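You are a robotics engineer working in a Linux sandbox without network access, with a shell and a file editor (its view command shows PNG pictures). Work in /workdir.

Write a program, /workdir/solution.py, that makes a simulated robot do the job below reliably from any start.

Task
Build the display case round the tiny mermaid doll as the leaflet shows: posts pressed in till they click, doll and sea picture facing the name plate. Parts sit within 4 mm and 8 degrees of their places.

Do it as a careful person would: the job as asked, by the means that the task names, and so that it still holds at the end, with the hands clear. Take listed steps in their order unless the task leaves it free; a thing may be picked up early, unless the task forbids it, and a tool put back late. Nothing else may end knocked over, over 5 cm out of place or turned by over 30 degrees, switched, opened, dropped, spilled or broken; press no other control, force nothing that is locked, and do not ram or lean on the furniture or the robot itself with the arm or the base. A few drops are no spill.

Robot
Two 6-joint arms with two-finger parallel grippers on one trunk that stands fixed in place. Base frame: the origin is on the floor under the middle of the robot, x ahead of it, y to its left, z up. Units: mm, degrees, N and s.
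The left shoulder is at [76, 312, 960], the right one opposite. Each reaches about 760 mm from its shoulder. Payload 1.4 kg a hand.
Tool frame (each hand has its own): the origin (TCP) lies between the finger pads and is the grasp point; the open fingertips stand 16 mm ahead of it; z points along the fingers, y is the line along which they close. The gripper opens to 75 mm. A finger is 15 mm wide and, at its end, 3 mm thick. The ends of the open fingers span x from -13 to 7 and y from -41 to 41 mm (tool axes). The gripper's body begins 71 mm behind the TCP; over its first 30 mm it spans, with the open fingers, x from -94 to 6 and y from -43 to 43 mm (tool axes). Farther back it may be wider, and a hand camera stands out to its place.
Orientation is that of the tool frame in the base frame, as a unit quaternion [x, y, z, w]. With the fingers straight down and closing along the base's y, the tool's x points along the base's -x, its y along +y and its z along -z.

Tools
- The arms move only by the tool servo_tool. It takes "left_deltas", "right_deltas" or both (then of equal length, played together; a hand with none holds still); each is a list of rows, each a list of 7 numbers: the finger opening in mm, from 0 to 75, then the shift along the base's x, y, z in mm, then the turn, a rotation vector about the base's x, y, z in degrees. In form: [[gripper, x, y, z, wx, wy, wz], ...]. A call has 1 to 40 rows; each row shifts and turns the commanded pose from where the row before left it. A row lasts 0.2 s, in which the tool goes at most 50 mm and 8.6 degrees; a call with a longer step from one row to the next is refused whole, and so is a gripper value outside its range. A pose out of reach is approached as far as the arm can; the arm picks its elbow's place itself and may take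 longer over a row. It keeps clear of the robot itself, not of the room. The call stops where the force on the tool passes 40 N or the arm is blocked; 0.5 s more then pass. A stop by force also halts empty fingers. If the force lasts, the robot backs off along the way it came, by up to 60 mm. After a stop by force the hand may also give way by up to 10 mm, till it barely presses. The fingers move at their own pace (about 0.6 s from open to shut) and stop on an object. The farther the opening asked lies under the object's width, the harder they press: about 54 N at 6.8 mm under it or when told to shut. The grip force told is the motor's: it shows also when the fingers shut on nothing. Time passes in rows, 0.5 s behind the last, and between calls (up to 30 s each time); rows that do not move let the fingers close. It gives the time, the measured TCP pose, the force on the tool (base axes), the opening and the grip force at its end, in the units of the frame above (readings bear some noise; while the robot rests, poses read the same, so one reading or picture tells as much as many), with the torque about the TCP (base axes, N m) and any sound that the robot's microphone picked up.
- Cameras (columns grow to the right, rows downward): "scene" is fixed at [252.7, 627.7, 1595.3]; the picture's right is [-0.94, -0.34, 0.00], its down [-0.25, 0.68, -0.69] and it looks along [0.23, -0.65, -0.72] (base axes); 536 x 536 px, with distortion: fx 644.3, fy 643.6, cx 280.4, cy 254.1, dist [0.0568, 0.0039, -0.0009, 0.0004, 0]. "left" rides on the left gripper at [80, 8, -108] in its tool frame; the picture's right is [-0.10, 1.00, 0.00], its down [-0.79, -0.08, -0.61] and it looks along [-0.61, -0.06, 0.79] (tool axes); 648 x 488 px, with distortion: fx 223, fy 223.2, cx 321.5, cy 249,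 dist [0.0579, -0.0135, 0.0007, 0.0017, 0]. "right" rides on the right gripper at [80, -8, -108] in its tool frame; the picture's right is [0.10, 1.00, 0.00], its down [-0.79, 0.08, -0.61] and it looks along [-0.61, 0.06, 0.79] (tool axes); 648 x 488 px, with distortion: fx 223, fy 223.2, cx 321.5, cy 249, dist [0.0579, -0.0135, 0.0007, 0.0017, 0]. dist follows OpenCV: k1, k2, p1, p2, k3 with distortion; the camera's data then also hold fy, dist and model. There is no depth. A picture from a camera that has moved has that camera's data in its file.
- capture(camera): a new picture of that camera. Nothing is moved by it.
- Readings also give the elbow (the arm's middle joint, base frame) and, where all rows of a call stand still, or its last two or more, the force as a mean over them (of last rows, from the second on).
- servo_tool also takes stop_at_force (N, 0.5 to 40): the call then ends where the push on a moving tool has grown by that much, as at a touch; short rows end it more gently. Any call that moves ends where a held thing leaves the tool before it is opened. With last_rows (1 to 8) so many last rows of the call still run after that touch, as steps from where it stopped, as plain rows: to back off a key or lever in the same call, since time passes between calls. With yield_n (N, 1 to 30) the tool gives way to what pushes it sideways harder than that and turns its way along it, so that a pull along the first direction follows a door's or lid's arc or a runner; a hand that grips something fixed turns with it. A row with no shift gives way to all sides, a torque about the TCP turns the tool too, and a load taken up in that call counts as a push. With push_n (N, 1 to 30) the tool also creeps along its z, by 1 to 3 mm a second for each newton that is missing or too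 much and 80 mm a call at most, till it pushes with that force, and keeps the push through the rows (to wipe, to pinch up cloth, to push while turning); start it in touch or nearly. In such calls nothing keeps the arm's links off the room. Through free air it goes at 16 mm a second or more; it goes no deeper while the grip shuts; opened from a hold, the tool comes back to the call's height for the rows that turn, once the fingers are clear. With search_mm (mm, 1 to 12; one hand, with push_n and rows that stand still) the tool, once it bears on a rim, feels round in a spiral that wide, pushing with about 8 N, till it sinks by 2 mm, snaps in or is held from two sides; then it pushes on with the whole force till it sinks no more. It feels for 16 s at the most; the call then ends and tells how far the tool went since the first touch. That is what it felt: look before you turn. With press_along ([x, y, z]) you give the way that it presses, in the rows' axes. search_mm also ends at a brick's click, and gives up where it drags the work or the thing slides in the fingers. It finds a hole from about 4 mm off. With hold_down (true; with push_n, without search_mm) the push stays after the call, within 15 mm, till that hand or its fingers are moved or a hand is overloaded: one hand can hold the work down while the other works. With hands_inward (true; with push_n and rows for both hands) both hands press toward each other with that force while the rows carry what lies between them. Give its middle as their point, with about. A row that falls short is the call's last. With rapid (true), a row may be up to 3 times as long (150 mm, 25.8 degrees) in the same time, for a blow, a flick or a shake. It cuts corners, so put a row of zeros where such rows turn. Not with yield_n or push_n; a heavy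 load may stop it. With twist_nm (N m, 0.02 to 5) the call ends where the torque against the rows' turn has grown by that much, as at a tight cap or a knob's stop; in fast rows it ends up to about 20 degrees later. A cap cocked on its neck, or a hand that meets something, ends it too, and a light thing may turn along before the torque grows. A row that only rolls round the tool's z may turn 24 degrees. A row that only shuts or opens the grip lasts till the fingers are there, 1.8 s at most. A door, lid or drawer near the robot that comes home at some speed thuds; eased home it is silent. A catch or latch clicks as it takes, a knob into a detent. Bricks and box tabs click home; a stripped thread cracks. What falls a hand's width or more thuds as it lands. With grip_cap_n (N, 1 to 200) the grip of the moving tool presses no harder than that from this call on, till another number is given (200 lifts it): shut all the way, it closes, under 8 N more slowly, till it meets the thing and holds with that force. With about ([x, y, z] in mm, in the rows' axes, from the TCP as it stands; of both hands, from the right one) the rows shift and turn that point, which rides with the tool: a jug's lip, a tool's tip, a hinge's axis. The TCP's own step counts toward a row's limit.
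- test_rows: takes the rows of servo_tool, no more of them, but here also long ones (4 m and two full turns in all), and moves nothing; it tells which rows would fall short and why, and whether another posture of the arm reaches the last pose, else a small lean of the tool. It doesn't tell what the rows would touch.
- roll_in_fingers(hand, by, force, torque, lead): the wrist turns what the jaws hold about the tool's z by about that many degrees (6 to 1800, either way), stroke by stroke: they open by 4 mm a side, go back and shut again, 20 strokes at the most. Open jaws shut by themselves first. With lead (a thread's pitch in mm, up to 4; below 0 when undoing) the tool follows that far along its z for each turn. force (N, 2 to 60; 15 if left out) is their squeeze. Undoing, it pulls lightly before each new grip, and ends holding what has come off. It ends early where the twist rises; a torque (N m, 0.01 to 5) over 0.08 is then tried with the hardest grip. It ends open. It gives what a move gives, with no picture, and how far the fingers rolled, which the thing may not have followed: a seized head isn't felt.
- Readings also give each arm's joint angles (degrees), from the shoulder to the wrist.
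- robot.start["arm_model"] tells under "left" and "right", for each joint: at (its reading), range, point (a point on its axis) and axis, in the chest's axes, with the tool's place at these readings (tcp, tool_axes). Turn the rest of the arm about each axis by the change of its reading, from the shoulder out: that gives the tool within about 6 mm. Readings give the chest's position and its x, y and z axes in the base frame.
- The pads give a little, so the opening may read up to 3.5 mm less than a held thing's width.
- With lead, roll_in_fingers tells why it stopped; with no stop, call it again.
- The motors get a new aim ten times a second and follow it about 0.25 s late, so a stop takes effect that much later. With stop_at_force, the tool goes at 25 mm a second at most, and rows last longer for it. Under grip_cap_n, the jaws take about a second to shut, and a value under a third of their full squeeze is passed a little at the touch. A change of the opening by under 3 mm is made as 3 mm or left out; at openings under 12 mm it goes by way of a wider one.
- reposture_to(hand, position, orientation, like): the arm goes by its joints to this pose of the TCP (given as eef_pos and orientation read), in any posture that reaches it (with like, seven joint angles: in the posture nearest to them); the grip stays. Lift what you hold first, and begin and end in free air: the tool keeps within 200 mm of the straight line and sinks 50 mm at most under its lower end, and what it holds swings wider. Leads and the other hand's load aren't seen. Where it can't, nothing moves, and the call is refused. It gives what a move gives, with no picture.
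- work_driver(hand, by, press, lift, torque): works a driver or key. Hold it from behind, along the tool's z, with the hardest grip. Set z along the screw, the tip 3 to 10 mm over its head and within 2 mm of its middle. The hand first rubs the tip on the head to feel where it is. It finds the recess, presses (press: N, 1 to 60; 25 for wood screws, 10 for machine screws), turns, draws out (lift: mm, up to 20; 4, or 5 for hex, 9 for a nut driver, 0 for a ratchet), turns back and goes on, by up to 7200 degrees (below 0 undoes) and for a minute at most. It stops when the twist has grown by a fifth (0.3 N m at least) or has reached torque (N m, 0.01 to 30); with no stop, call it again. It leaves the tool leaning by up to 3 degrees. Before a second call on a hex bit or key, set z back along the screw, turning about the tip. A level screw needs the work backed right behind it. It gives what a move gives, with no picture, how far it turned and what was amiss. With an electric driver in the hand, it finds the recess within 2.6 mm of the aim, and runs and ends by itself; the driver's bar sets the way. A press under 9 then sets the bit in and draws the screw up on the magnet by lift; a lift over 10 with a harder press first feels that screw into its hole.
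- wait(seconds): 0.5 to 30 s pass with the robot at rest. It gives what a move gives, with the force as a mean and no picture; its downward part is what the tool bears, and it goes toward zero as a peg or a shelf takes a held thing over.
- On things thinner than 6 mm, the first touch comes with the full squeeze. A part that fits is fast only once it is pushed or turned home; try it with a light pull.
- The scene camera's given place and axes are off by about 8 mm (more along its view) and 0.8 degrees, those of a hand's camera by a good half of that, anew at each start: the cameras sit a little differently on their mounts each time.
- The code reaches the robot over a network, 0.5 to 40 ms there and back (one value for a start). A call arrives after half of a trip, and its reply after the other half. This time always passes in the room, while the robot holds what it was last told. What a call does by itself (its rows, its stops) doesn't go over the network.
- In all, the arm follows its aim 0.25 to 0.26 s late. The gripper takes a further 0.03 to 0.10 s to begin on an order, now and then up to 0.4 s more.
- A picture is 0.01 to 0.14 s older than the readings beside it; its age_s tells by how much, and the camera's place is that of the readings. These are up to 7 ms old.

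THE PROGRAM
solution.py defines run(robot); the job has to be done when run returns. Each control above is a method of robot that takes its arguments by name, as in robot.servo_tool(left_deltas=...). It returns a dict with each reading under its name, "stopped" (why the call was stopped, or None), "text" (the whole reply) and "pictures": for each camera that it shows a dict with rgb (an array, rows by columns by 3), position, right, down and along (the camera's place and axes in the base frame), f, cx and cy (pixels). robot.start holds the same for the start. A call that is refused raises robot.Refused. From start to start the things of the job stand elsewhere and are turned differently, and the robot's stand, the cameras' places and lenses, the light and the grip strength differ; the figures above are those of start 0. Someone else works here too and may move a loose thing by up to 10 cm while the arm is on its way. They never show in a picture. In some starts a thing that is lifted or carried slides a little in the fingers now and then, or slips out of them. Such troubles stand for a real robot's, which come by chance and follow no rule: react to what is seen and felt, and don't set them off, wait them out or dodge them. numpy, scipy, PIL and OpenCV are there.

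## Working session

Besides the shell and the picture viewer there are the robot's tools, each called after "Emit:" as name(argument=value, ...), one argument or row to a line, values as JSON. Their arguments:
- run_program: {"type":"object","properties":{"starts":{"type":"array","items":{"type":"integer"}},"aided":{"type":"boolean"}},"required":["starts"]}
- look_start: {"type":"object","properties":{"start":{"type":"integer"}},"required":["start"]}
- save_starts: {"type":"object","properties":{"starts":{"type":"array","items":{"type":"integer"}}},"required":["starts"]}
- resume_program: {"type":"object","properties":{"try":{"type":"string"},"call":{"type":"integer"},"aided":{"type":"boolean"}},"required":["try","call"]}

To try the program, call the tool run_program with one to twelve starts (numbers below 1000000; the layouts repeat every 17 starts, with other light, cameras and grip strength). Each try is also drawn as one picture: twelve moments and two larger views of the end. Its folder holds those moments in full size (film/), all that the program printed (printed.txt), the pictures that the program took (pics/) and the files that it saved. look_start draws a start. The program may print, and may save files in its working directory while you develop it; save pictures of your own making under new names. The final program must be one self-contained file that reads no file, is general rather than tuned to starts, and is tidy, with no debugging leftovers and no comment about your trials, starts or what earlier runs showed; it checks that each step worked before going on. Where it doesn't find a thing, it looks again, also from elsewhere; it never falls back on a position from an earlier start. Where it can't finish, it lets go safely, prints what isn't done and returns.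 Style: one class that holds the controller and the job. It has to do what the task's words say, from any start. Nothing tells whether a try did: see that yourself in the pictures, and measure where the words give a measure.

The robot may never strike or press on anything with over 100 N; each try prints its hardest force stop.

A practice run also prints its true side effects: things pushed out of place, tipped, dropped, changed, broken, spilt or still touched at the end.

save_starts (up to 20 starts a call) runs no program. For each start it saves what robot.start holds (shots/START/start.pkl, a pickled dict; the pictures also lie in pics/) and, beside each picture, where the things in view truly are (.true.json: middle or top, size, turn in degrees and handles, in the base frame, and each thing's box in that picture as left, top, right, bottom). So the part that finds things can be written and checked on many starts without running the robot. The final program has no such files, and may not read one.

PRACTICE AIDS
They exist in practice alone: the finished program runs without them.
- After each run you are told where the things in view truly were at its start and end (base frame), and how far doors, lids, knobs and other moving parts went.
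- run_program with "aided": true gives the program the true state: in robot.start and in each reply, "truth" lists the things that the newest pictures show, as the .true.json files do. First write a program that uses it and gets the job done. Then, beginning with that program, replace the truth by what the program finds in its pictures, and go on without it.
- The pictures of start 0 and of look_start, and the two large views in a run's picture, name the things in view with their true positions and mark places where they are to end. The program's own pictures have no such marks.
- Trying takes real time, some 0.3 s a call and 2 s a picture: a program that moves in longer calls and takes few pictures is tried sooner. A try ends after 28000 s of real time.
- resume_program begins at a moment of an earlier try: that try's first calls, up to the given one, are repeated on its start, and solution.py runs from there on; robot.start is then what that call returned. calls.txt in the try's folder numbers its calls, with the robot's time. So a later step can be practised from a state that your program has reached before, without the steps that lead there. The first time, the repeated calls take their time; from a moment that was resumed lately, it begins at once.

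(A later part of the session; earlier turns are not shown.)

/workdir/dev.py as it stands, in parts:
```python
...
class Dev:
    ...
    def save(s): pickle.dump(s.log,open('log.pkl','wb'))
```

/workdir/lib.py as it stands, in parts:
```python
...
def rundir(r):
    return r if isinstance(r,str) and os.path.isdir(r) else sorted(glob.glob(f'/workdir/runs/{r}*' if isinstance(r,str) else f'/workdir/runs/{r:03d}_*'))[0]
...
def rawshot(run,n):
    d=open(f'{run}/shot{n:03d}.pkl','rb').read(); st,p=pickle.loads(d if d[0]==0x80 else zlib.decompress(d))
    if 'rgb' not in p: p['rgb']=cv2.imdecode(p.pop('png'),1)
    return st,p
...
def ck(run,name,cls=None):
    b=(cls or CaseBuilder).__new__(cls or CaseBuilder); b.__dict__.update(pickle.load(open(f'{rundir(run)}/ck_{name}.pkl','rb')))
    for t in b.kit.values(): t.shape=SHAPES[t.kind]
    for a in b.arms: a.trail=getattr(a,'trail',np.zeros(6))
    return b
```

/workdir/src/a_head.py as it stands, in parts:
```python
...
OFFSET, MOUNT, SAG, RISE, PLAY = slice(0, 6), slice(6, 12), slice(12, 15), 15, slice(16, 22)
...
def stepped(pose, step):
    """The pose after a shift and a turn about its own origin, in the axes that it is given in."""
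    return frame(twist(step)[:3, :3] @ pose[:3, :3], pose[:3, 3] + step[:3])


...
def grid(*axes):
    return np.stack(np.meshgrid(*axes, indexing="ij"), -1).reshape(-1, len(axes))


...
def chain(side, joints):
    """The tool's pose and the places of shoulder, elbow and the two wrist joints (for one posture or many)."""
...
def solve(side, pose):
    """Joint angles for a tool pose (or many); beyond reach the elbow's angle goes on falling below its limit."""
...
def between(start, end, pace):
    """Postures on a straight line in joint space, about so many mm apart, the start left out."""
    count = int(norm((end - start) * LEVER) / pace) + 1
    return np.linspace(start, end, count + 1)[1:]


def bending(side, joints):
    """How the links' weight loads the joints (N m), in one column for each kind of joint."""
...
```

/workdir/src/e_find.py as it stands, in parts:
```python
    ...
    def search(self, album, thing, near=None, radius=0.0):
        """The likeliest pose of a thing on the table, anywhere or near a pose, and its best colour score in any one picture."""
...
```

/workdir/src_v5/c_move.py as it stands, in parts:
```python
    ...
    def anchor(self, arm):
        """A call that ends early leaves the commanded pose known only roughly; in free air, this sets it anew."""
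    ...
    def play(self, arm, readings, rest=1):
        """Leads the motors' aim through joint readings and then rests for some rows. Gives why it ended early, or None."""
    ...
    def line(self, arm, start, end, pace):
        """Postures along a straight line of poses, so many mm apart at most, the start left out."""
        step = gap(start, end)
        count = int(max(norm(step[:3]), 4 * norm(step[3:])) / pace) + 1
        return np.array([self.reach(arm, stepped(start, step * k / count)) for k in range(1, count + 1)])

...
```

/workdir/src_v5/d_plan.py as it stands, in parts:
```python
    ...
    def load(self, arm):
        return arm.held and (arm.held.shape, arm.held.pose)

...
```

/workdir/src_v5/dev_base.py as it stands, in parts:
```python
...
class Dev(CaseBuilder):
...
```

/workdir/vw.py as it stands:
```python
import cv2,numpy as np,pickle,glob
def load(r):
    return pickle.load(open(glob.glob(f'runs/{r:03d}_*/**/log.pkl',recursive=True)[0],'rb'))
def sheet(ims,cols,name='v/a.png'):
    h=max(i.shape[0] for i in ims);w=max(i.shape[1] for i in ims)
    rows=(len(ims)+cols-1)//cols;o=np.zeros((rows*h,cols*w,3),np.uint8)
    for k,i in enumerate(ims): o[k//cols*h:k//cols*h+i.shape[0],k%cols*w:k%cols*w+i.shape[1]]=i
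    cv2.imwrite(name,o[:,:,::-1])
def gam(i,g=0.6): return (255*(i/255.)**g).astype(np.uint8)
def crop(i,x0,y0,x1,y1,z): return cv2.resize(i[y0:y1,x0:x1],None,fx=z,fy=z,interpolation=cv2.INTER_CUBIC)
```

```bash
cd /workdir && cat > t43.py <<'E'
from lib import *
import re
run=rundir(sys.argv[1]); a,b=int(sys.argv[2]),int(sys.argv[3])
L=[l for l in open(run+'/log.txt') if l.startswith('   #')]; J=[l.split() for l in open(run+'/joints.txt') if l[0]=='J']
prev={}
for l,j in zip(L,J):
    n=int(l.split()[0][1:]); side=-1 if j[1]=='l' else 1; q=np.array(j[2:],float).reshape(2,6)[int(side>0)]
    lag=np.array(re.search(r'lag=\[(.*?)\]',l)[1].split(),float); aim=solve(side,stepped(chain(side,q)[0],lag))
    p=prev.get(side,(q,aim)); prev[side]=(q,aim)
    if a<=n<=b: print(n,j[1],l.split()[3],'q',q[1:4],'dq',(q-p[0])[1:4].round(1),'daim',(aim-p[1])[1:4].round(1),'lead',(aim-q).round(1))
E
python3 t43.py 028_start44 100 200
```

```text
101 r n=2 q [42.2 74.6 44.7] dq [ 0.   0.  -0.1] daim [0.2 0.2 0.1] lead [ 0.4  1.   0.4 -0.9 -0.4 -0.4]
102 r n=2 q [42.2 74.5 44.8] dq [ 0.  -0.1  0.1] daim [ 0.1 -0.   0.1] lead [ 0.4  1.1  0.4 -0.8 -0.4 -0.4]
103 r n=2 q [42.2 74.6 44.7] dq [ 0.   0.1 -0.1] daim [-0.   0.4 -0.4] lead [ 0.4  1.1  0.8 -1.2  0.5 -0.3]
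104 r n=2 q [42.3 74.6 44.7] dq [0.1 0.  0. ] daim [ 0.   0.2 -0.2] lead [ 0.4  1.   0.9 -1.3  0.5  0.3]
105 r n=2 q [42.5 74.7 44.6] dq [ 0.2  0.1 -0.1] daim [ 0.5 -0.1  0.1] lead [ 0.3  1.3  0.7 -1.2  0.5  0.7]
106 r n=2 q [42.6 75.3 43.8] dq [ 0.1  0.6 -0.8] daim [ 0.   0.2 -0.4] lead [-0.2  1.2  0.3 -0.8  0.4  0.6]
107 r n=2 q [42.5 75.3 43.8] dq [-0.1  0.   0. ] daim [-2.6 -0.1  1.1] lead [-0.1 -1.2  0.2  0.4  0.4  0.5]
108 r n=2 q [42.5 75.3 43.8] dq [0. 0. 0.] daim [-0.2  0.2 -0.2] lead [-0.2 -1.5  0.4  0.1  0.3  0.3]
109 r n=3 q [42.7 75.5 43.6] dq [ 0.2  0.2 -0.2] daim [ 3.1  0.9 -0.4] lead [-0.1  1.5  1.1 -0.  -0.5 -0.2]
110 r n=3 q [43.  76.  42.9] dq [ 0.3  0.5 -0.7] daim [1.3 0.6 0.7] lead [-0.2  2.5  1.2  1.4 -0.8 -0.1]
111 r n=3 q [43.1 76.  43. ] dq [0.1 0.  0.1] daim [1.3 1.1 0.1] lead [-0.1  3.7  2.4  1.4 -1.  -0. ]
112 r n=3 q [43.1 76.  42.9] dq [ 0.   0.  -0.1] daim [0.9 0.8 0.5] lead [-0.1  4.6  3.2  2.  -1.4 -0.1]
113 r n=3 q [43.2 76.3 42.6] dq [ 0.1  0.3 -0.3] daim [1.  0.8 0.7] lead [-0.1  5.5  3.7  3.  -1.7 -0.2]
114 r n=3 q [42.9 76.2 42.4] dq [-0.3 -0.1 -0.2] daim [-5.6 -3.8 -3.1] lead [ 0.1  0.2 -0.1  0.1 -0.  -0.2]
115 r n=3 q [42.9 76.2 42.5] dq [0.  0.  0.1] daim [-0.4  0.1 -0.2] lead [-0.  -0.2 -0.  -0.2 -0.1 -0.1]
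116 r n=1 q [42.9 76.3 42.4] dq [ 0.   0.1 -0.1] daim [ 0.   0.1 -0.1] lead [-0.  -0.2 -0.  -0.3 -0.1 -0.1]
117 r n=9 q [40.3 66.6 54.8] dq [-2.6 -9.7 12.4] daim [ -3.9 -10.5  13.3] lead [ 0.1 -1.5 -0.8  0.6  0.1 -0. ]
120 r n=18 q [ -0.9 119.2  19.1] dq [-41.2  52.6 -35.7] daim [-41.   54.9 -38.3] lead [ 0.1 -1.3  1.5 -1.9 -1.   0.4]
121 l n=19 q [63.4 33.6 76.5] dq [ 53.2 -70.   35.4] daim [ 56.  -72.3  37.1] lead [-0.5  1.6 -1.7  3.  -0.9 -0.8]
124 l n=2 q [64.3 33.  77.1] dq [ 0.9 -0.6  0.6] daim [0.  2.8 0.7] lead [-0.5  0.7  1.8  3.1 -1.  -0.6]
125 l n=2 q [64.3 35.7 78.1] dq [0.  2.7 1. ] daim [-2.   0.2  0.7] lead [-0.4 -1.3 -0.8  2.9 -0.9  0.1]
126 l n=2 q [63.7 34.3 77.1] dq [-0.6 -1.4 -1. ] daim [-1.  -0.5 -4.4] lead [-0.5 -1.6  0.1 -0.5  0.4 -0.7]
127 l n=6 q [64.1 42.2 69.4] dq [ 0.4  7.9 -7.7] daim [ 2.1  8.8 -7.9] lead [-0.2  0.1  1.  -0.7  0.2 -0.8]
129 l n=2 q [64.1 44.5 69.8] dq [0.  2.3 0.4] daim [-1.9  1.   1.5] lead [-0.3 -1.8 -0.2  0.5  0.6 -1.1]
130 l n=2 q [61.8 45.3 68.5] dq [-2.3  0.8 -1.3] daim [-1.8  1.5 -2.2] lead [-0.4 -1.3  0.5 -0.4  0.6 -1.1]
131 l n=2 q [61.9 46.4 67.5] dq [ 0.1  1.1 -1. ] daim [-0.3  1.2 -1.1] lead [-0.5 -1.7  0.6 -0.5  0.7 -0.9]
132 l n=2 q [61.2 47.7 66.6] dq [-0.7  1.3 -0.9] daim [-0.6  0.8 -0.6] lead [-0.5 -1.6  0.1 -0.2  0.6 -1.1]
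133 l n=2 q [61.  48.  66.3] dq [-0.2  0.3 -0.3] daim [-0.5  1.  -0.7] lead [-0.4 -1.8  0.8 -0.6  0.7  0.3]
134 l n=1 q [60.8 48.3 66. ] dq [-0.2  0.3 -0.3] daim [ 0.2 -0.4  0.3] lead [-0.4 -1.5  0.1 -0.   0.6 -0.1]
137 l n=9 q [61.  37.  76.7] dq [  0.2 -11.3  10.7] daim [  3.1 -13.1  12. ] lead [-0.   1.4 -1.7  1.3 -0.  -0.2]
140 l n=12 q [49.5 37.8 73.8] dq [-11.5   0.8  -2.9] daim [-14.8   2.4  -3.5] lead [ 0.1 -1.9 -0.1  0.6  0.5  0.2]
143 l n=3 q [49.1 38.7 73.7] dq [-0.4  0.9 -0.1] daim [ 0.1  0.7 -1.1] lead [ 0.2 -1.4 -0.3 -0.4  1.1 -0.6]
144 l n=2 q [48.9 37.1 73.5] dq [-0.2 -1.6 -0.2] daim [-0.5 -0.4 -0.8] lead [ 0.2 -1.7  0.9 -1.   0.9 -0.6]
145 l n=2 q [48.9 37.5 73.5] dq [0.  0.4 0. ] daim [ 2.9 -0.2  1.9] lead [ 0.3  1.2  0.4  1.   0.6 -0.4]
146 l n=2 q [49.7 37.3 74.4] dq [ 0.8 -0.2  0.9] daim [0.2 0.4 0.1] lead [ 0.2  0.5  1.   0.2 -0.8  0.2]
147 l n=2 q [49.  35.6 73.8] dq [-0.7 -1.7 -0.6] daim [-1.6 -2.  -0.9] lead [ 0.3 -0.4  0.7 -0.1 -0.8  0.2]
148 l n=2 q [49.4 37.4 74.6] dq [0.4 1.8 0.8] daim [1.7 0.9 1.2] lead [ 0.3  1.  -0.2  0.3 -0.6  0.3]
149 l n=2 q [49.4 37.1 74.4] dq [ 0.  -0.3 -0.2] daim [ 0.3 -0.8 -1.2] lead [-0.1  1.2 -0.8 -0.7 -0.8 -0.5]
152 l n=2 q [50.  36.6 74.2] dq [ 0.6 -0.5 -0.2] daim [ 0.2  1.5 -0.6] lead [-0.1  0.8  1.2 -1.1 -0.8 -0.4]
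153 l n=2 q [50.1 37.4 74.2] dq [0.1 0.8 0. ] daim [0.2 0.  1.6] lead [ 0.1  0.9  0.4  0.5 -0.9 -0.7]
154 l n=2 q [50.2 36.9 74.5] dq [ 0.1 -0.5  0.3] daim [-2.1 -0.2 -1.2] lead [-0.2 -1.3  0.7 -1.  -1.  -0.6]
155 l n=2 q [49.7 38.  73.6] dq [-0.5  1.1 -0.9] daim [-0.3  0.4 -0.4] lead [-0.1 -1.1  0.  -0.5 -0.9 -0.5]
156 l n=2 q [49.8 37.8 73.6] dq [ 0.1 -0.2  0. ] daim [-0.4  0.5 -0.3] lead [-0.2 -1.6  0.7 -0.8 -0.9  0.4]
157 l n=2 q [49.  39.2 72.9] dq [-0.8  1.4 -0.7] daim [-0.2  0.   0.9] lead [-0.2 -0.9 -0.7  0.9 -0.9  0.2]
160 l n=2 q [48.5 38.9 73.4] dq [-0.5 -0.3  0.5] daim [-0.6 -1.   1.3] lead [ 0.3 -1.  -1.3  1.7  0.9  0.3]
161 l n=2 q [48.5 38.8 73.8] dq [ 0.  -0.1  0.4] daim [-0.3 -0.   0.3] lead [ 0.3 -1.3 -1.3  1.6  1.   0.5]
162 l n=2 q [48.3 37.7 74.9] dq [-0.2 -1.1  1.1] daim [-0.4  0.4 -0.5] lead [ 0.2 -1.5  0.3 -0.   0.4  0.3]
163 l n=2 q [48.4 37.2 74.6] dq [ 0.1 -0.5 -0.3] daim [ 2.9 -1.6 -0.9] lead [ 0.3  1.3 -0.8 -0.7  0.4  0.4]
164 l n=2 q [49.1 37.2 74.1] dq [ 0.7  0.  -0.5] daim [ 0.8 -0.7  0.3] lead [ 0.4  1.4 -1.5  0.1  0.4  0.5]
165 l n=2 q [49.5 36.4 74.3] dq [ 0.4 -0.8  0.2] daim [-0.2  0.6  0.6] lead [ 0.3  0.7 -0.1  0.5  0.3  0.6]
168 l n=2 q [49.6 36.2 74.6] dq [ 0.1 -0.2  0.3] daim [ 0.1 -0.2  0.6] lead [ 0.2  0.7 -0.1  0.8  0.4 -0.4]
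169 l n=2 q [49.4 36.6 74.5] dq [-0.2  0.4 -0.1] daim [-0.1 -0.6  0.4] lead [-0.3  0.9 -1.1  1.2  0.5 -0.5]
170 l n=2 q [49.4 36.6 74.7] dq [0.  0.  0.2] daim [-0.1 -0.   0.3] lead [-0.3  0.8 -1.1  1.4  0.7 -0.5]
171 l n=2 q [49.2 36.5 75.2] dq [-0.2 -0.1  0.5] daim [-0.2  0.2 -0.1] lead [-0.4  0.8 -0.8  0.7  0.6 -0.4]
172 l n=2 q [50.  34.7 75.4] dq [ 0.8 -1.8  0.2] daim [ 0.7 -0.7 -1.8] lead [-0.4  0.7  0.3 -1.2  0.6 -0.3]
173 l n=2 q [50.1 35.5 75.4] dq [0.1 0.8 0. ] daim [0.3 0.1 2.1] lead [-0.4  0.9 -0.4  0.8 -0.5  0.2]
176 l n=2 q [50.5 34.4 76.1] dq [ 0.4 -1.1  0.7] daim [ 0.1 -0.6  0.1] lead [ 0.2  0.6  0.1  0.3 -0.6 -0.4]
177 l n=2 q [51.4 33.2 76.2] dq [ 0.9 -1.2  0.1] daim [ 0.6 -0.  -1. ] lead [ 0.2  0.3  1.2 -0.8 -0.5 -0.6]
178 l n=2 q [52.  33.3 76.6] dq [0.6 0.1 0.4] daim [0.5 0.3 1.6] lead [ 0.2  0.2  1.4  0.3 -0.4 -0.5]
179 l n=2 q [52.2 32.6 77. ] dq [ 0.2 -0.7  0.4] daim [-1.4 -2.6  0.5] lead [ 0.2 -1.4 -0.5  0.5  0.4 -0.5]
180 l n=2 q [51.  30.3 76.7] dq [-1.2 -2.3 -0.3] daim [-0.7  0.3 -0.4] lead [ 0.1 -0.9  2.1  0.4  0.4 -0.3]
181 l n=10 q [49.6 36.8 73.1] dq [-1.4  6.5 -3.6] daim [-0.1  6.2 -4.7] lead [ 0.2  0.4  1.8 -0.7  0.5 -0.3]
184 l n=4 q [51.2 31.  76.5] dq [ 1.6 -5.8  3.4] daim [ 2.9 -9.6  5.8] lead [ 0.1  1.7 -2.   1.7  0.4 -0.4]
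187 l n=4 q [59.  27.1 72.3] dq [ 7.8 -3.9 -4.2] daim [ 6.1 -1.9 -5.9] lead [-0.  0. -0.  0. -0. -0.]
188 l n=3 q [58.5 26.3 74.1] dq [-0.5 -0.8  1.8] daim [-0.5 -0.8  1.8] lead [ 0. -0.  0. -0. -0.  0.]
189 l n=2 q [52.4 28.4 76.7] dq [-6.1  2.1  2.6] daim [-5.2  1.8  5.4] lead [ 0.3  0.9 -0.3  2.8 -0.4  0.7]
190 l n=2 q [52.7 30.1 77.3] dq [0.3 1.7 0.6] daim [-0.2  2.2  1.6] lead [ 0.3  0.4  0.2  3.8 -0.4  0.8]
191 l n=2 q [50.7 31.7 77.5] dq [-2.   1.6  0.2] daim [-2.1  0.8  1. ] lead [ 0.2  0.3 -0.6  4.6  0.4 -0.2]
192 l n=2 q [51.4 30.7 78.2] dq [ 0.7 -1.   0.7] daim [0.7 1.6 0.1] lead [-0.3  0.3  2.   3.9  0.4 -0. ]
193 l n=2 q [50.9 32.3 77.7] dq [-0.5  1.6 -0.5] daim [ 1.  -0.7  0.5] lead [-0.4  1.8 -0.3  5.   0.3 -0.2]
196 l n=2 q [51.3 30.2 77.4] dq [ 0.4 -2.1 -0.3] daim [ 0.2 -0.7  0.1] lead [0.3 1.6 1.1 5.4 0.7 0.6]
197 l n=2 q [51.6 30.3 77.8] dq [0.3 0.1 0.4] daim [-0.1  1.2  0.6] lead [0.2 1.2 2.2 5.6 0.5 0.8]
198 l n=2 q [51.6 31.2 77.5] dq [ 0.   0.9 -0.3] daim [ 0.6 -0.6  1.1] lead [0.2 1.8 0.6 7.  0.7 0.5]
199 l n=2 q [51.4 30.3 77.2] dq [-0.2 -0.9 -0.3] daim [-0.1 -1.2  0.4] lead [0.1 1.9 0.4 7.7 0.5 0.3]
200 l n=2 q [52.7 29.5 77.7] dq [ 1.3 -0.8  0.5] daim [0.2 0.6 1. ] lead [0.2 0.9 1.8 8.2 0.6 0.5]
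```

```bash
cd /workdir && cat > t44.py <<'E'
from lib import *
import re
R=[]
for run in sorted(glob.glob('runs/02[2-9]*')+glob.glob('runs/03*')):
    if not os.path.exists(run+'/joints.txt'): continue
    L=[l for l in open(run+'/log.txt') if l.startswith('   #')]; J=[l.split() for l in open(run+'/joints.txt') if l[0]=='J']
    for l,j in zip(L,J):
        n=int(l.split()[0][1:]); side=-1 if j[1]=='l' else 1; q=np.array(j[2:],float).reshape(2,6)[int(side>0)]
        lag=np.array(re.search(r'lag=\[(.*?)\]',l)[1].split(),float); aim=solve(side,stepped(chain(side,q)[0],lag))
        R.append(np.r_[int(run[5:8]),int(run.split('start')[1]),n,side,q,aim-q])
R=np.array(R); np.save('/tmp/R.npy',R); print(len(R))
import matplotlib; matplotlib.use('Agg'); import matplotlib.pyplot as P
f,A=P.subplots(2,3,figsize=(18,10))
for k,a in enumerate(A.flat): a.plot(R[:,4+k],R[:,10+k],'.',ms=2); a.set_ylim(-6,9); a.set_title(f'j{k+1}'); a.grid()
P.tight_layout(); P.savefig('v/a.png',dpi=90)
E
python3 t44.py; python3 -c "
import pickle
st=pickle.load(open('/workdir/shots/0/start.pkl','rb'))
print([j['range'] for j in st['arm_model']['left']['joints']] if 'joints' in st['arm_model']['left'] else st['arm_model']['left'])"
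```

```text
14966
{'at': [-35.71, 23.6, 0.0, 82.55, 73.08, 90.18, -35.21], 'range': [[-148.0, 173.0], [-88.0, 118.0], [0.0, 0.0], [2.0, 175.0], [-88.0, 88.0], [2.0, 178.0], [-118.0, 118.0]], 'point': [[60.0, 300.0, -40.9], [76.3, 311.7, 0.0], [76.3, 311.7, 0.0], [162.1, 373.3, 241.9], [366.7, 520.5, 231.4], [399.6, 544.1, 158.0], [367.8, 521.4, 122.1]], 'axis': [[0.0, 0.0, -1.0], [-0.5837, 0.8119, 0.0], [0.0, 0.0, 0.0], [-0.5837, 0.8119, 0.0], [-0.5837, 0.8119, 0.0], [0.8119, 0.5837, 0.0135], [-0.0091, -0.0104, 0.9999]], 'slides': [False, False, False, False, False, False, False], 'tcp': [325.0, 522.4, -9.3], 'tool_axes': [[-0.9999, -0.0089, -0.0092], [-0.0089, 0.9999, 0.0104], [0.0091, 0.0104, -0.9999]]}Traceback (most recent call last):
  File "/workdir/t44.py", line 12, in <module>
    import matplotlib; matplotlib.use('Agg'); import matplotlib.pyplot as P
    ^^^^^^^^^^^^^^^^^
ModuleNotFoundError: No module named 'matplotlib'
```

```bash
cd /workdir && cat > t45.py <<'E'
import numpy as np,cv2
R=np.load('/tmp/R.npy'); T=[]
for k in range(6):
    im=np.full((450,600,3),255,np.uint8); x=R[:,4+k]; y=R[:,10+k]; lo,hi=np.floor(x.min()/10)*10,np.ceil(x.max()/10)*10
    X=lambda v:((v-lo)/(hi-lo)*580+10).astype(int); Y=lambda v:(270-np.clip(v,-6,9)*28).astype(int)
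    for g in np.arange(lo,hi+1,10): cv2.line(im,(int(X(g)),0),(int(X(g)),450),(225,)*3); cv2.putText(im,str(int(g)),(int(X(g))-8,445-10*int(g/10%2)),0,.33,(0,0,0))
    for g in np.arange(-6,10.): cv2.line(im,(0,int(Y(g))),(600,int(Y(g))),(225 if g else 120,)*3)
    im[Y(y),X(x)]=(200,0,0); im[Y(y)+1,X(x)]=(200,0,0); cv2.putText(im,f'j{k+1}',(20,20),0,.7,(0,0,0)); T.append(im)
cv2.imwrite('v/a.png',np.vstack([np.hstack(T[:3]),np.hstack(T[3:])]))
E
python3 t45.py
```

```text
(no output)
```

View /workdir/v/a.png

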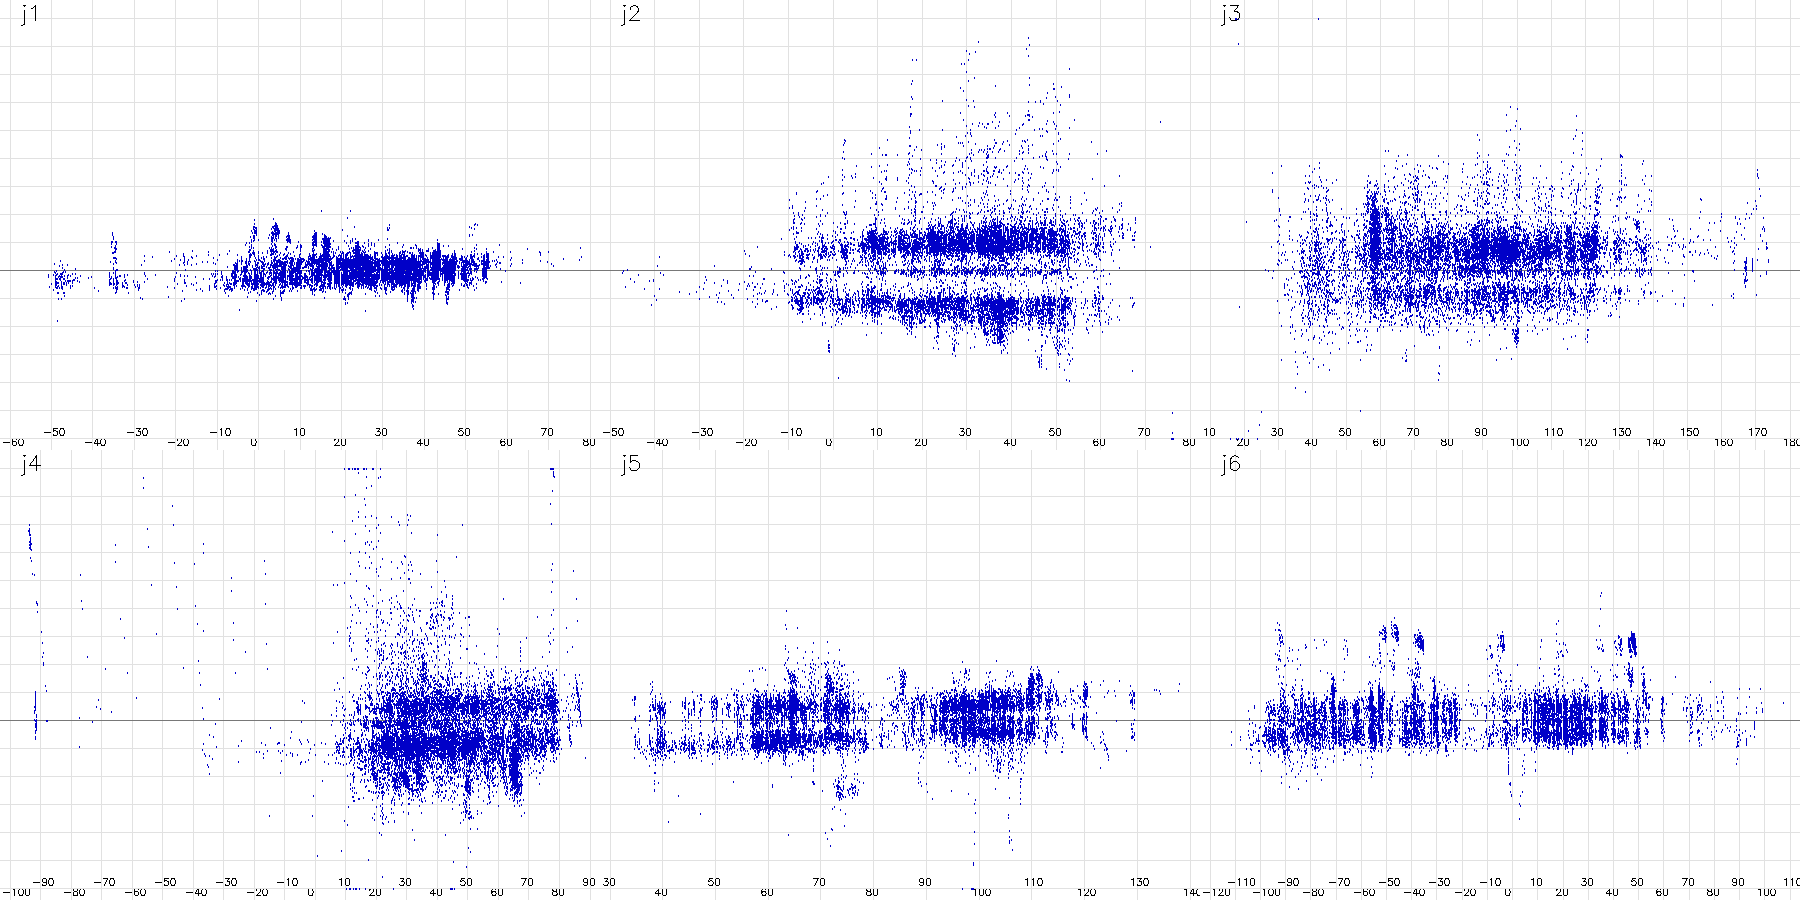

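```bash
cd /workdir && python3 - <<'E'
from lib import *
R=np.load('/tmp/R.npy')
m=R[:,7]<-80; print(np.unique(R[m][:,:2],axis=0)); print(R[m][::12].round(1))
for r,s,side in np.unique(R[:,[0,1,3]],axis=0):
    m=(R[:,0]==r)&(R[:,1]==s)&(R[:,3]==side); k=R[m][R[m][:,7].argmax()]
    if k[7]>74:
        try: b=ck(f'{int(r):03d}_start{int(s)}','doll'); e=b.arms[int(side>0)].errors
        except Exception: continue
        print(int(r),int(s),int(s)%17,int(side),'q',k[4:10].round(0),'lead4',k[13].round(1),'off',e[:6].round(1),'sag',(bending(side,k[4:10])@e[SAG])[3].round(1))
E
```

```text
[[26. 24.]]
[[ 26.   24.  574.   -1.   36.6  18.3 173.7 -90.9 115.4   5.1   0.6   3.    0.3   3.9   0.6  -0.7]
 [ 26.   24.  588.   -1.   37.5  21.1 172.5 -93.1 117.2   4.4  -0.3   2.8   1.5   6.1   0.2  -0.2]
 [ 26.   24.  604.   -1.   37.3  22.9 169.  -91.9 117.8   1.7  -0.1   0.1   0.1   0.3  -0.1  -0.2]
 [ 26.   24.  621.   -1.   37.3  22.8 169.  -91.7 117.8   1.9  -0.2   0.5   0.3   0.5  -0.1  -0.3]
 [ 26.   24.  637.   -1.   37.3  22.7 169.  -91.6 117.8   1.9  -0.3   0.6   0.4   0.5  -0.2  -0.4]
 [ 26.   24.  653.   -1.   37.3  22.7 169.1 -91.6 117.8   2.   -0.1   0.6   0.4   0.9   0.2  -0.5]
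 [ 26.   24.  668.   -1.   37.8  24.9 167.1 -91.5 119.6   1.6  -0.2   0.8   0.2  -0.7  -0.4  -0.3]
 [ 26.   24.  684.   -1.   37.9  24.8 167.2 -91.4 119.6   1.7  -0.3   0.9   0.3  -0.2  -0.3  -0.4]
 [ 26.   24.  700.   -1.   38.   24.7 167.2 -91.4 119.6   1.7  -0.3   1.1   0.4  -0.2  -0.   -0.5]
 [ 26.   24.  719.   -1.   40.6  44.  167.3 -93.6 123.1  -1.6  -0.5   3.    0.1   6.6  -0.8  -1.2]
 [ 26.   24.  751.   -1.   41.   43.9 166.8 -93.2 124.1  -1.5   0.    6.   -0.3   6.4  -1.   -1.9]]
22 18 1 -1 q [-47.  11.  74.  86.  70. -63.] lead4 0.7 off [ 2.2 -1.7 -0.6 -3.9  0.4 -0.5] sag 0.1
22 18 1 1 q [53. 38. 38. 87. 99. 36.] lead4 0.1 off [-1.8  0.6 -0.4  2.   1.9 -0.4] sag 0.1
22 22 5 -1 q [ 14.  24.  78.  78.  62. -84.] lead4 0.1 off [ 1.  -0.9 -0.  -0.7 -2.2  1.2] sag -0.0
22 22 5 1 q [ 52.  37.  39.  84. 101.  36.] lead4 2.6 off [-2.6 -0.8 -0.1  5.3 -0.1 -1.3] sag 0.0
22 25 8 -1 q [  2.  30.  68.  79.  60. -88.] lead4 -0.1 off [-0.6 -0.3 -0.6  1.9  0.2 -1.2] sag 0.0
22 25 8 1 q [ 52.  38.  40.  86. 100.  37.] lead4 1.0 off [ 0.9 -0.6  0.6 -1.1  0.3 -2.1] sag 0.1
22 38 4 -1 q [  1.  16.  83.  79.  59. -91.] lead4 0.2 off [ 1.  -1.   0.2 -1.4  0.4 -2.3] sag 0.0
22 38 4 1 q [ 52.  38.  38.  86. 101.  37.] lead4 1.1 off [-1.6  1.2 -0.8  2.5 -1.6 -5.1] sag 0.2
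23 28 11 -1 q [-47.  10.  75.  87.  67. -66.] lead4 -0.2 off [ 1.4 -0.5 -0.4 -2.9  2.7  0.6] sag 0.1
23 28 11 1 q [ 53.  38.  40.  86. 100.  35.] lead4 1.2 off [-0.1  0.1 -0.3 -1.   1.8  1.1] sag 0.1
23 29 12 -1 q [-46.  10.  75.  85.  69. -66.] lead4 0.5 off [-0.  -0.7 -0.   0.1  0.8  1.9] sag 0.1
23 29 12 1 q [51. 39. 38. 87. 99. 37.] lead4 0.5 off [ 0.9 -0.2 -0.1 -0.2  1.7 -3.2] sag 0.2
23 30 13 -1 q [-26.   6.  94.  80.  90. -27.] lead4 -0.6 off [-0.9  0.4 -0.7  1.2 -0.   0.9] sag 0.0
23 30 13 1 q [52. 38. 40. 86. 98. 37.] lead4 1.1 off [ 1.6 -0.9 -0.5 -1.1  2.2 -4.3] sag 0.2
23 31 14 -1 q [-46.  11.  74.  87.  70. -65.] lead4 0.3 off [ 0.3 -0.7 -0.5 -2.8  0.   0. ] sag 0.1
23 31 14 1 q [ 52.  40.  38.  86. 100.  38.] lead4 0.5 off [-0.3 -0.1 -0.3 -2.2 -0.2 -4. ] sag 0.1
23 34 0 -1 q [ 12.  26.  74.  79.  60. -84.] lead4 0.0 off [ 0.4 -0.7 -0.3 -0.8  0.1 -0.7] sag 0.0
23 34 0 1 q [ 53.  38.  41.  86. 101.  36.] lead4 1.4 off [-0.5 -0.4 -0.2  0.5 -0.7 -1.3] sag 0.1
23 36 2 -1 q [ -3.  -8. 102.  84.  88.  -4.] lead4 0.1 off [ 0.3  0.6 -0.6  2.3  1.8 -0.9] sag -0.0
23 36 2 1 q [ 52.  39.  38.  87. 101.  36.] lead4 0.2 off [ 1.  -0.2  1.7 -1.6  0.7 -1.3] sag 0.2
23 37 3 -1 q [ 21.  28.  67.  79.  60. -78.] lead4 0.0 off [ 0.5 -0.8  0.2  0.3  1.3 -0.9] sag 0.1
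23 37 3 1 q [ 53.  39.  38.  87. 102.  35.] lead4 -0.1 off [-0.4 -0.2 -0.5  0.9 -1.1  1.9] sag 0.1
25 24 7 -1 q [-43.  11.  73.  86.  70. -62.] lead4 0.7 off [-0.5  0.1 -0.1  2.9  1.7  2.3] sag 0.1
25 24 7 1 q [ 53.  36.  40.  87. 101.  36.] lead4 0.0 off [ 0.9 -0.2 -0.1  0.5  0.3 -0.5] sag 0.1
25 26 9 -1 q [-46.  12.  73.  86.  70. -64.] lead4 0.4 off [-1.3  0.2 -0.5  3.2  1.4  0.2] sag 0.1
25 26 9 1 q [ 55.  36.  44.  85. 101.  38.] lead4 1.6 off [ 1.1 -0.6  1.1 -2.7 -1.1  0.8] sag 0.1
25 27 10 -1 q [-47.  15.  64.  87.  70. -65.] lead4 0.2 off [-2.   1.2 -2.   5.4  0.4 -3. ] sag 0.1
25 27 10 1 q [ 52.  58.  18.  85. 101.  36.] lead4 5.4 off [ 1.9 -0.8  0.2 -1.7  0.1 -2.2] sag 0.2
25 30 13 -1 q [-46.   9.  78.  84.  70. -65.] lead4 0.4 off [-1.3 -1.  -0.2  1.4 -0.2  0.7] sag 0.0
25 30 13 1 q [ 51.  40.  31.  86. 100.  34.] lead4 1.2 off [ 1.9 -0.3 -0.8 -1.3  1.9 -4.1] sag 0.3
25 33 16 -1 q [-44.  11.  74.  86.  70. -62.] lead4 -0.2 off [-2.9 -0.2 -1.   4.2 -0.   1.6] sag 0.0
25 33 16 1 q [ 52.  46.  21.  88. 101.  35.] lead4 -1.3 off [ 2.6 -0.6 -0.9 -3.3 -0.1 -6. ] sag 0.1
25 36 2 -1 q [-46.  13.  73.  84.  70. -64.] lead4 0.9 off [-0.2 -0.5 -0.1  2.4  1.8 -0.9] sag 0.1
25 36 2 1 q [ 52.  30.  54.  81. 101.  36.] lead4 0.7 off [ 0.9 -0.4  0.4 -0.2  0.  -1.7] sag 0.1
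26 24 7 -1 q [-46.  15.  66.  86.  70. -64.] lead4 1.0 off [-0.6 -0.2 -0.1  2.9  1.7  2.3] sag 0.1
26 24 7 1 q [ 55.  43.  29.  87. 102.  38.] lead4 0.2 off [ 1.2 -0.3  0.2  0.6  0.4 -0.5] sag 0.1
26 29 12 -1 q [-45.   7.  75.  86.  70. -63.] lead4 0.8 off [ 0.1 -0.5 -0.1  0.1  1.   2. ] sag 0.1
26 29 12 1 q [51. 35. 40. 87. 99. 38.] lead4 0.3 off [ 0.8 -0.  -0.1 -0.1  1.8 -3.4] sag 0.2
26 36 2 -1 q [-49.  10.  73.  86.  68. -67.] lead4 0.5 off [-0.2 -0.4 -0.   2.4  1.8 -0.8] sag 0.1
26 36 2 1 q [ -7.  30.  56.  86.  60. -78.] lead4 0.5 off [ 0.9 -0.4  0.6 -0.3  0.2 -1.5] sag 0.0
27 28 11 -1 q [-46.   8.  77.  86.  70. -65.] lead4 -0.0 off [ 0.9 -0.9 -0.2 -3.   2.6  0.6] sag 0.1
27 28 11 1 q [ 53.  38.  40.  86. 101.  36.] lead4 1.0 off [-0.   0.8 -0.8 -1.1  1.3  0.4] sag 0.1
27 32 15 -1 q [-43.  11.  70.  86.  70. -61.] lead4 0.5 off [-0.3 -0.1 -0.8  0.3 -0.   4.6] sag 0.1
27 32 15 1 q [ 53.  44.  25.  86. 101.  36.] lead4 1.6 off [-0.9 -0.9  0.3 -0.1 -1.8 -2.3] sag 0.2
27 39 5 -1 q [-44.  10.  74.  86.  74. -63.] lead4 0.5 off [ 1.  -0.3 -0.5 -0.8 -2.3  0.9] sag 0.1
27 39 5 1 q [ 52.  31.  52.  82. 101.  35.] lead4 0.7 off [-2.9 -0.5  0.   4.6 -0.3 -1.2] sag 0.1
27 40 6 -1 q [-47.  11.  73.  87.  70. -66.] lead4 0.4 off [-0.8 -0.1 -0.6 -0.5  0.1  0.3] sag 0.1
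27 40 6 1 q [ -9.  30.  57.  86.  59. -82.] lead4 0.4 off [ 0.7 -0.1 -1.4 -1.2  0.7  0.4] sag 0.1
27 41 7 -1 q [-46.   8.  77.  86.  70. -64.] lead4 1.1 off [-0.6  0.   0.   2.8  1.7  2.4] sag 0.1
27 41 7 1 q [ 50.  35.  43.  86. 100.  34.] lead4 1.3 off [ 0.9 -0.4  0.   0.3  0.4 -0. ] sag 0.2
27 42 8 -1 q [-45.   9.  77.  84.  70. -63.] lead4 0.7 off [-0.7 -0.3 -0.6  2.   0.3 -1.5] sag 0.1
27 42 8 1 q [ 55.  38.  41.  86. 102.  38.] lead4 0.7 off [ 0.8 -0.3  0.4 -1.1  0.2 -2.3] sag 0.1
28 28 11 -1 q [-44.  12.  74.  84.  70. -62.] lead4 -0.2 off [ 1.3 -0.7 -0.3 -3.   2.6  0.6] sag 0.1
28 28 11 1 q [ 54.  56.  19.  85. 101.  37.] lead4 1.2 off [-0.   0.4 -0.  -1.7  1.5  0.5] sag 0.2
28 35 1 -1 q [-46.  13.  68.  86.  70. -64.] lead4 0.7 off [ 2.6 -1.  -1.3 -4.1  0.5 -0.3] sag 0.1
28 35 1 1 q [ 52.  41.  32.  86. 101.  36.] lead4 0.7 off [-2.2  0.6  0.2  1.5  2.2 -0.2] sag 0.2
28 40 6 -1 q [-47.  12.  76.  84.  70. -66.] lead4 0.9 off [-0.9 -0.7 -0.7 -0.4  0.1  0.2] sag 0.1
28 40 6 1 q [ 52.  37.  37.  86. 100.  35.] lead4 1.0 off [ 0.6  0.1 -0.7 -2.5  0.2 -0. ] sag 0.1
28 43 9 -1 q [-46.   8.  77.  85.  70. -64.] lead4 0.5 off [-1.4 -0.1 -0.5  3.2  1.4  0.4] sag 0.1
28 43 9 1 q [ 51.  35.  42.  86. 100.  35.] lead4 1.1 off [ 1.2 -0.9  0.9 -2.6 -1.1  0.6] sag 0.2
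28 44 10 -1 q [-45.  12.  70.  83.  69. -62.] lead4 1.3 off [-2.1  0.7 -1.7  5.8  0.2 -3.3] sag -0.1
28 44 10 1 q [ 53.  38.  39.  86. 101.  36.] lead4 0.8 off [ 1.7  0.4 -0.5 -1.6 -0.4 -1.9] sag 0.1
28 45 11 -1 q [-45.  12.  73.  86.  70. -64.] lead4 0.4 off [ 1.2 -0.7 -0.2 -3.1  2.7  0.5] sag 0.1
28 45 11 1 q [ 53.  36.  44.  85. 101.  36.] lead4 0.8 off [-0.3  0.7 -0.1 -1.4  1.1  0.2] sag 0.1
```

```bash
cd /workdir && python3 - <<'E'
from lib import *
R=np.load('/tmp/R.npy')
out=[]
for r,s,side in np.unique(R[:,[0,1,3]],axis=0):
    m=(R[:,0]==r)&(R[:,1]==s)&(R[:,3]==side)
    try: b=ck(f'{int(r):03d}_start{int(s)}','doll'); e=b.arms[int(side>0)].errors
    except Exception: continue
    X=R[m].copy(); X[:,4:10]+=e[:6]; k=(X[:,7]>79)&(X[:,8]<66)
    if k.any():
        x=X[k]; i=x[:,7].argmax(); print(int(r),int(s),int(s)%17,int(side),k.sum(),'call',int(x[i,2]),'true',x[i,4:10].round(0),'lead',x[i,10:].round(1),'maxlead4',x[:,13].max().round(1))
E
grep -n "#12[1-6] \|#19[0-9] " runs/028_start44/calls.txt | head -3; sed -n '121p;124p;200p' runs/028_start44/calls.txt | cut -c1-400
```

```text
22 22 5 1 2 call 380 true [ 19.  39.  46.  80.  63. -62.] lead [-0.3  1.3 -1.5  1.   0.   0.2] maxlead4 1.3
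22 25 8 -1 6 call 528 true [  1.  30.  67.  81.  60. -89.] lead [ 0.1  0.7 -0.4 -0.1  0.6 -0.4] maxlead4 1.1
23 36 2 -1 5 call 1171 true [-35.  -2. 104.  81.  60. -95.] lead [ 0.6 -1.9  0.2 -0.8 -0.3  2.4] maxlead4 1.3
23 37 3 -1 1 call 516 true [ 22.  28.  67.  79.  61. -79.] lead [ 0.1  0.5 -0.   0.   0.6  0.5] maxlead4 0.0
25 24 7 -1 6 call 521 true [ -3.  29.  71.  81.  60. -93.] lead [-0.2  0.4 -2.   1.3 -0.7 -0.5] maxlead4 1.3
25 24 7 1 1 call 562 true [ 17.  47.  38.  79.  40. -72.] lead [-0.5  1.7 -1.7  1.3 -0.9 -0.6] maxlead4 1.3
25 27 10 -1 6 call 496 true [  9.  32.  61.  84.  60. -83.] lead [ 0.1  0.7 -0.6  0.6 -0.3  0.3] maxlead4 2.5
25 30 13 -1 2 call 244 true [ 10.  48.  44.  80.  35. -80.] lead [-0.2  0.5 -0.1 -0.1 -0.8 -0.2] maxlead4 0.4
25 36 2 -1 3 call 134 true [-34.  26.  74.  80.  60. -92.] lead [-0.3 -0.4 -1.6  1.  -0.8 -0.4] maxlead4 1.5
26 24 7 -1 4 call 172 true [ -3.  55.  45.  81.  60. -92.] lead [-0.5  1.9 -2.2  1.4  0.2 -0.7] maxlead4 1.6
26 24 7 1 1 call 775 true [ -3.  25.  67.  82.  64. -76.] lead [-1.4  0.6 -1.6  1.6 -4.1 -2.1] maxlead4 1.6
26 29 12 -1 1 call 314 true [ -32.   64.   24.   83.   61. -109.] lead [-0.2  3.4 -5.5  2.4  0.6 -0.4] maxlead4 2.4
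26 29 12 1 2 call 336 true [ -8.  31.  56.  86.  60. -82.] lead [-0.2  1.  -0.7  0.5 -0.7 -0.8] maxlead4 0.9
26 36 2 -1 2 call 218 true [ -32.   61.   24.   85.   61. -109.] lead [-0.2  4.3 -6.5  3.3 -0.8 -0.6] maxlead4 3.3
26 36 2 1 1 call 216 true [ -6.  29.  57.  86.  60. -79.] lead [-0.1  1.  -1.   0.5 -0.6 -0.5] maxlead4 0.5
27 32 15 -1 1 call 240 true [ 21.  45.  45.  80.  51. -77.] lead [ 0.1  1.5 -1.5  0.9 -0.4 -0.4] maxlead4 0.9
27 39 5 1 2 call 375 true [ 18.  39.  47.  80.  63. -62.] lead [ 0.1  0.8 -0.6  0.7 -0.6 -0. ] maxlead4 1.1
27 40 6 -1 13 call 390 true [ -34.   73.   17.   85.   62. -111.] lead [-0.2  5.3 -7.6  3.6 -0.8 -0.9] maxlead4 3.6
27 40 6 1 1 call 386 true [ -8.  30.  55.  85.  60. -82.] lead [-0.2  0.6 -0.2  0.4  0.9 -0.5] maxlead4 0.4
27 41 7 -1 8 call 369 true [ -4.  29.  70.  82.  60. -93.] lead [-0.3 -0.4 -0.7  0.5 -0.8 -0.4] maxlead4 1.1
27 41 7 1 1 call 415 true [ 15.  23.  78.  79.  38. -90.] lead [-0.4  0.7 -0.5  0.7 -0.7 -0.6] maxlead4 0.7
27 42 8 -1 10 call 673 true [  1.  37.  67.  81.  60. -91.] lead [-0.3 -1.8 -0.5  0.5 -0.2 -0.4] maxlead4 1.1
28 40 6 -1 9 call 259 true [ 13.  41.  55.  81.  56. -84.] lead [ 0.2  0.7 -0.3  0.1  0.5  0.3] maxlead4 0.6
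28 44 10 -1 90 call 215 true [ 29.  53.  30.  84.  60. -65.] lead [-0.3  0.8  0.9  8.7  0.7  0. ] maxlead4 10.0
121 178.7 s capture
124 181.0 s servo_tool
200 243.5 s servo_tool
```

```bash
cd /workdir && python3 - <<'E'
from lib import *
ims=[gam(rawshot(rundir('028_start44'),n)[1]['rgb'],.7) for n in (44,43,67,66)]
sheet(ims,2)
E
```

```text
(no output)
```

View /workdir/v/a.png

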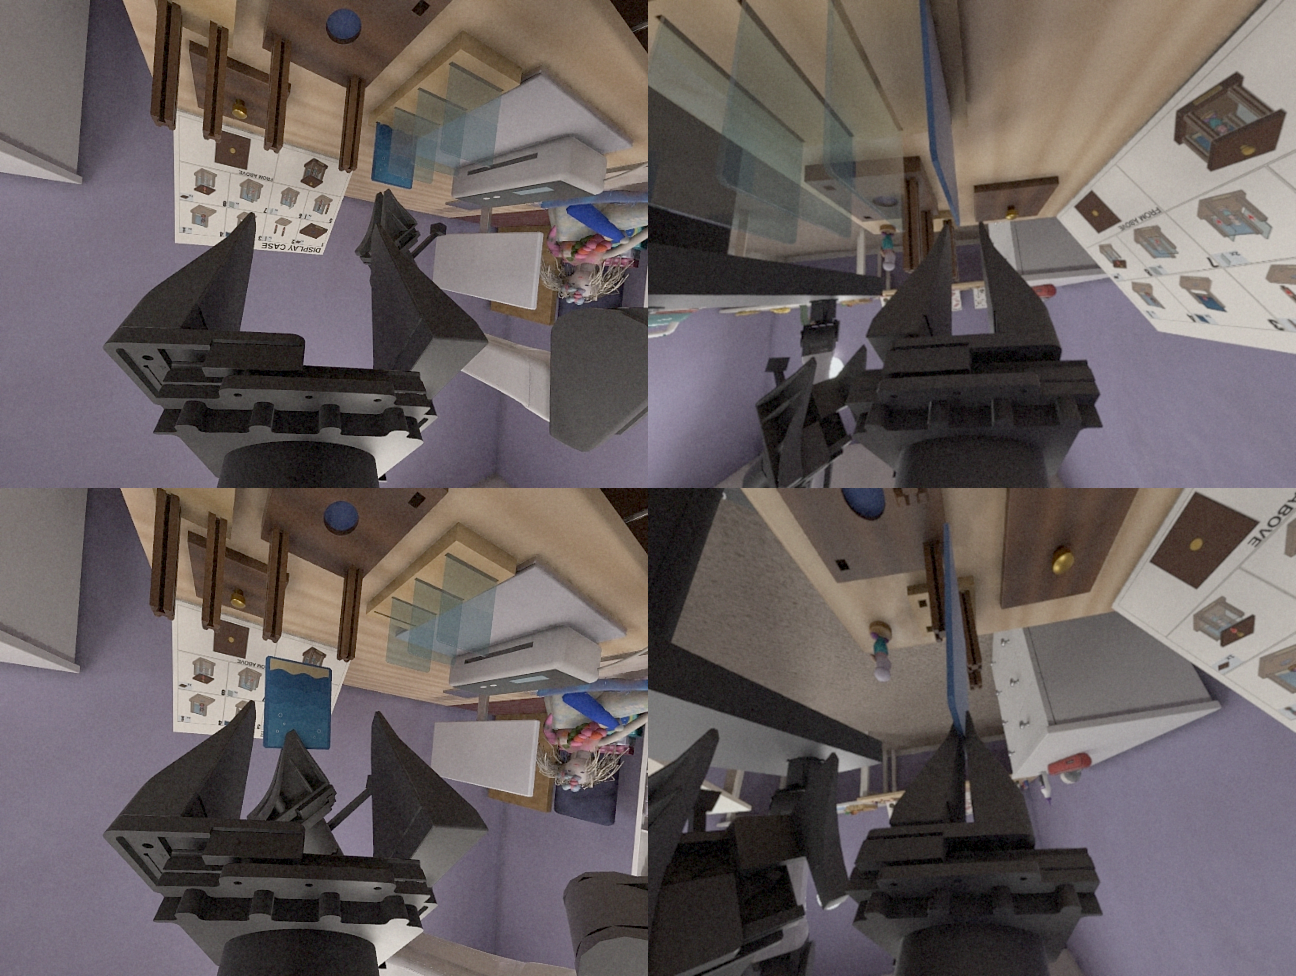

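```bash
cd /workdir && cat > src/dev_e5.py <<'E'

def run(robot):
    b = Dev(robot)
    for arm in b.arms:
        q = np.array([-25., 0, 65, 60, 90, 0])
        b.play(arm, between(arm.joints, q, 40), 2)
        for j6 in (-65, 20):
            out = []
            for j5 in (35, 45, 52, 58, 64, 70, 80, 100, 110, 116, 122, 128, 140)[::1 if j6 < 0 else -1]:
                q[4], q[5], q[3] = j5, j6, 68
                r0 = b.play(arm, between(solve(arm.side, arm.aim), q, 30), 0)
                q[3] = 86.5
                r = b.play(arm, between(solve(arm.side, arm.aim), q, 20), 3)
                out.append(f"{j5}:{arm.joints[3]:.1f}" + '!' * bool(r or r0))
                b.anchor(arm)
            print(arm.name, j6, *out)
        q[3], q[4], q[5] = 60, 90, 0
        b.play(arm, between(solve(arm.side, arm.aim), q, 30), 0)
E
./mk2.sh src/dev_base.py src/dev_e5.py
```

```text
(no output)
```

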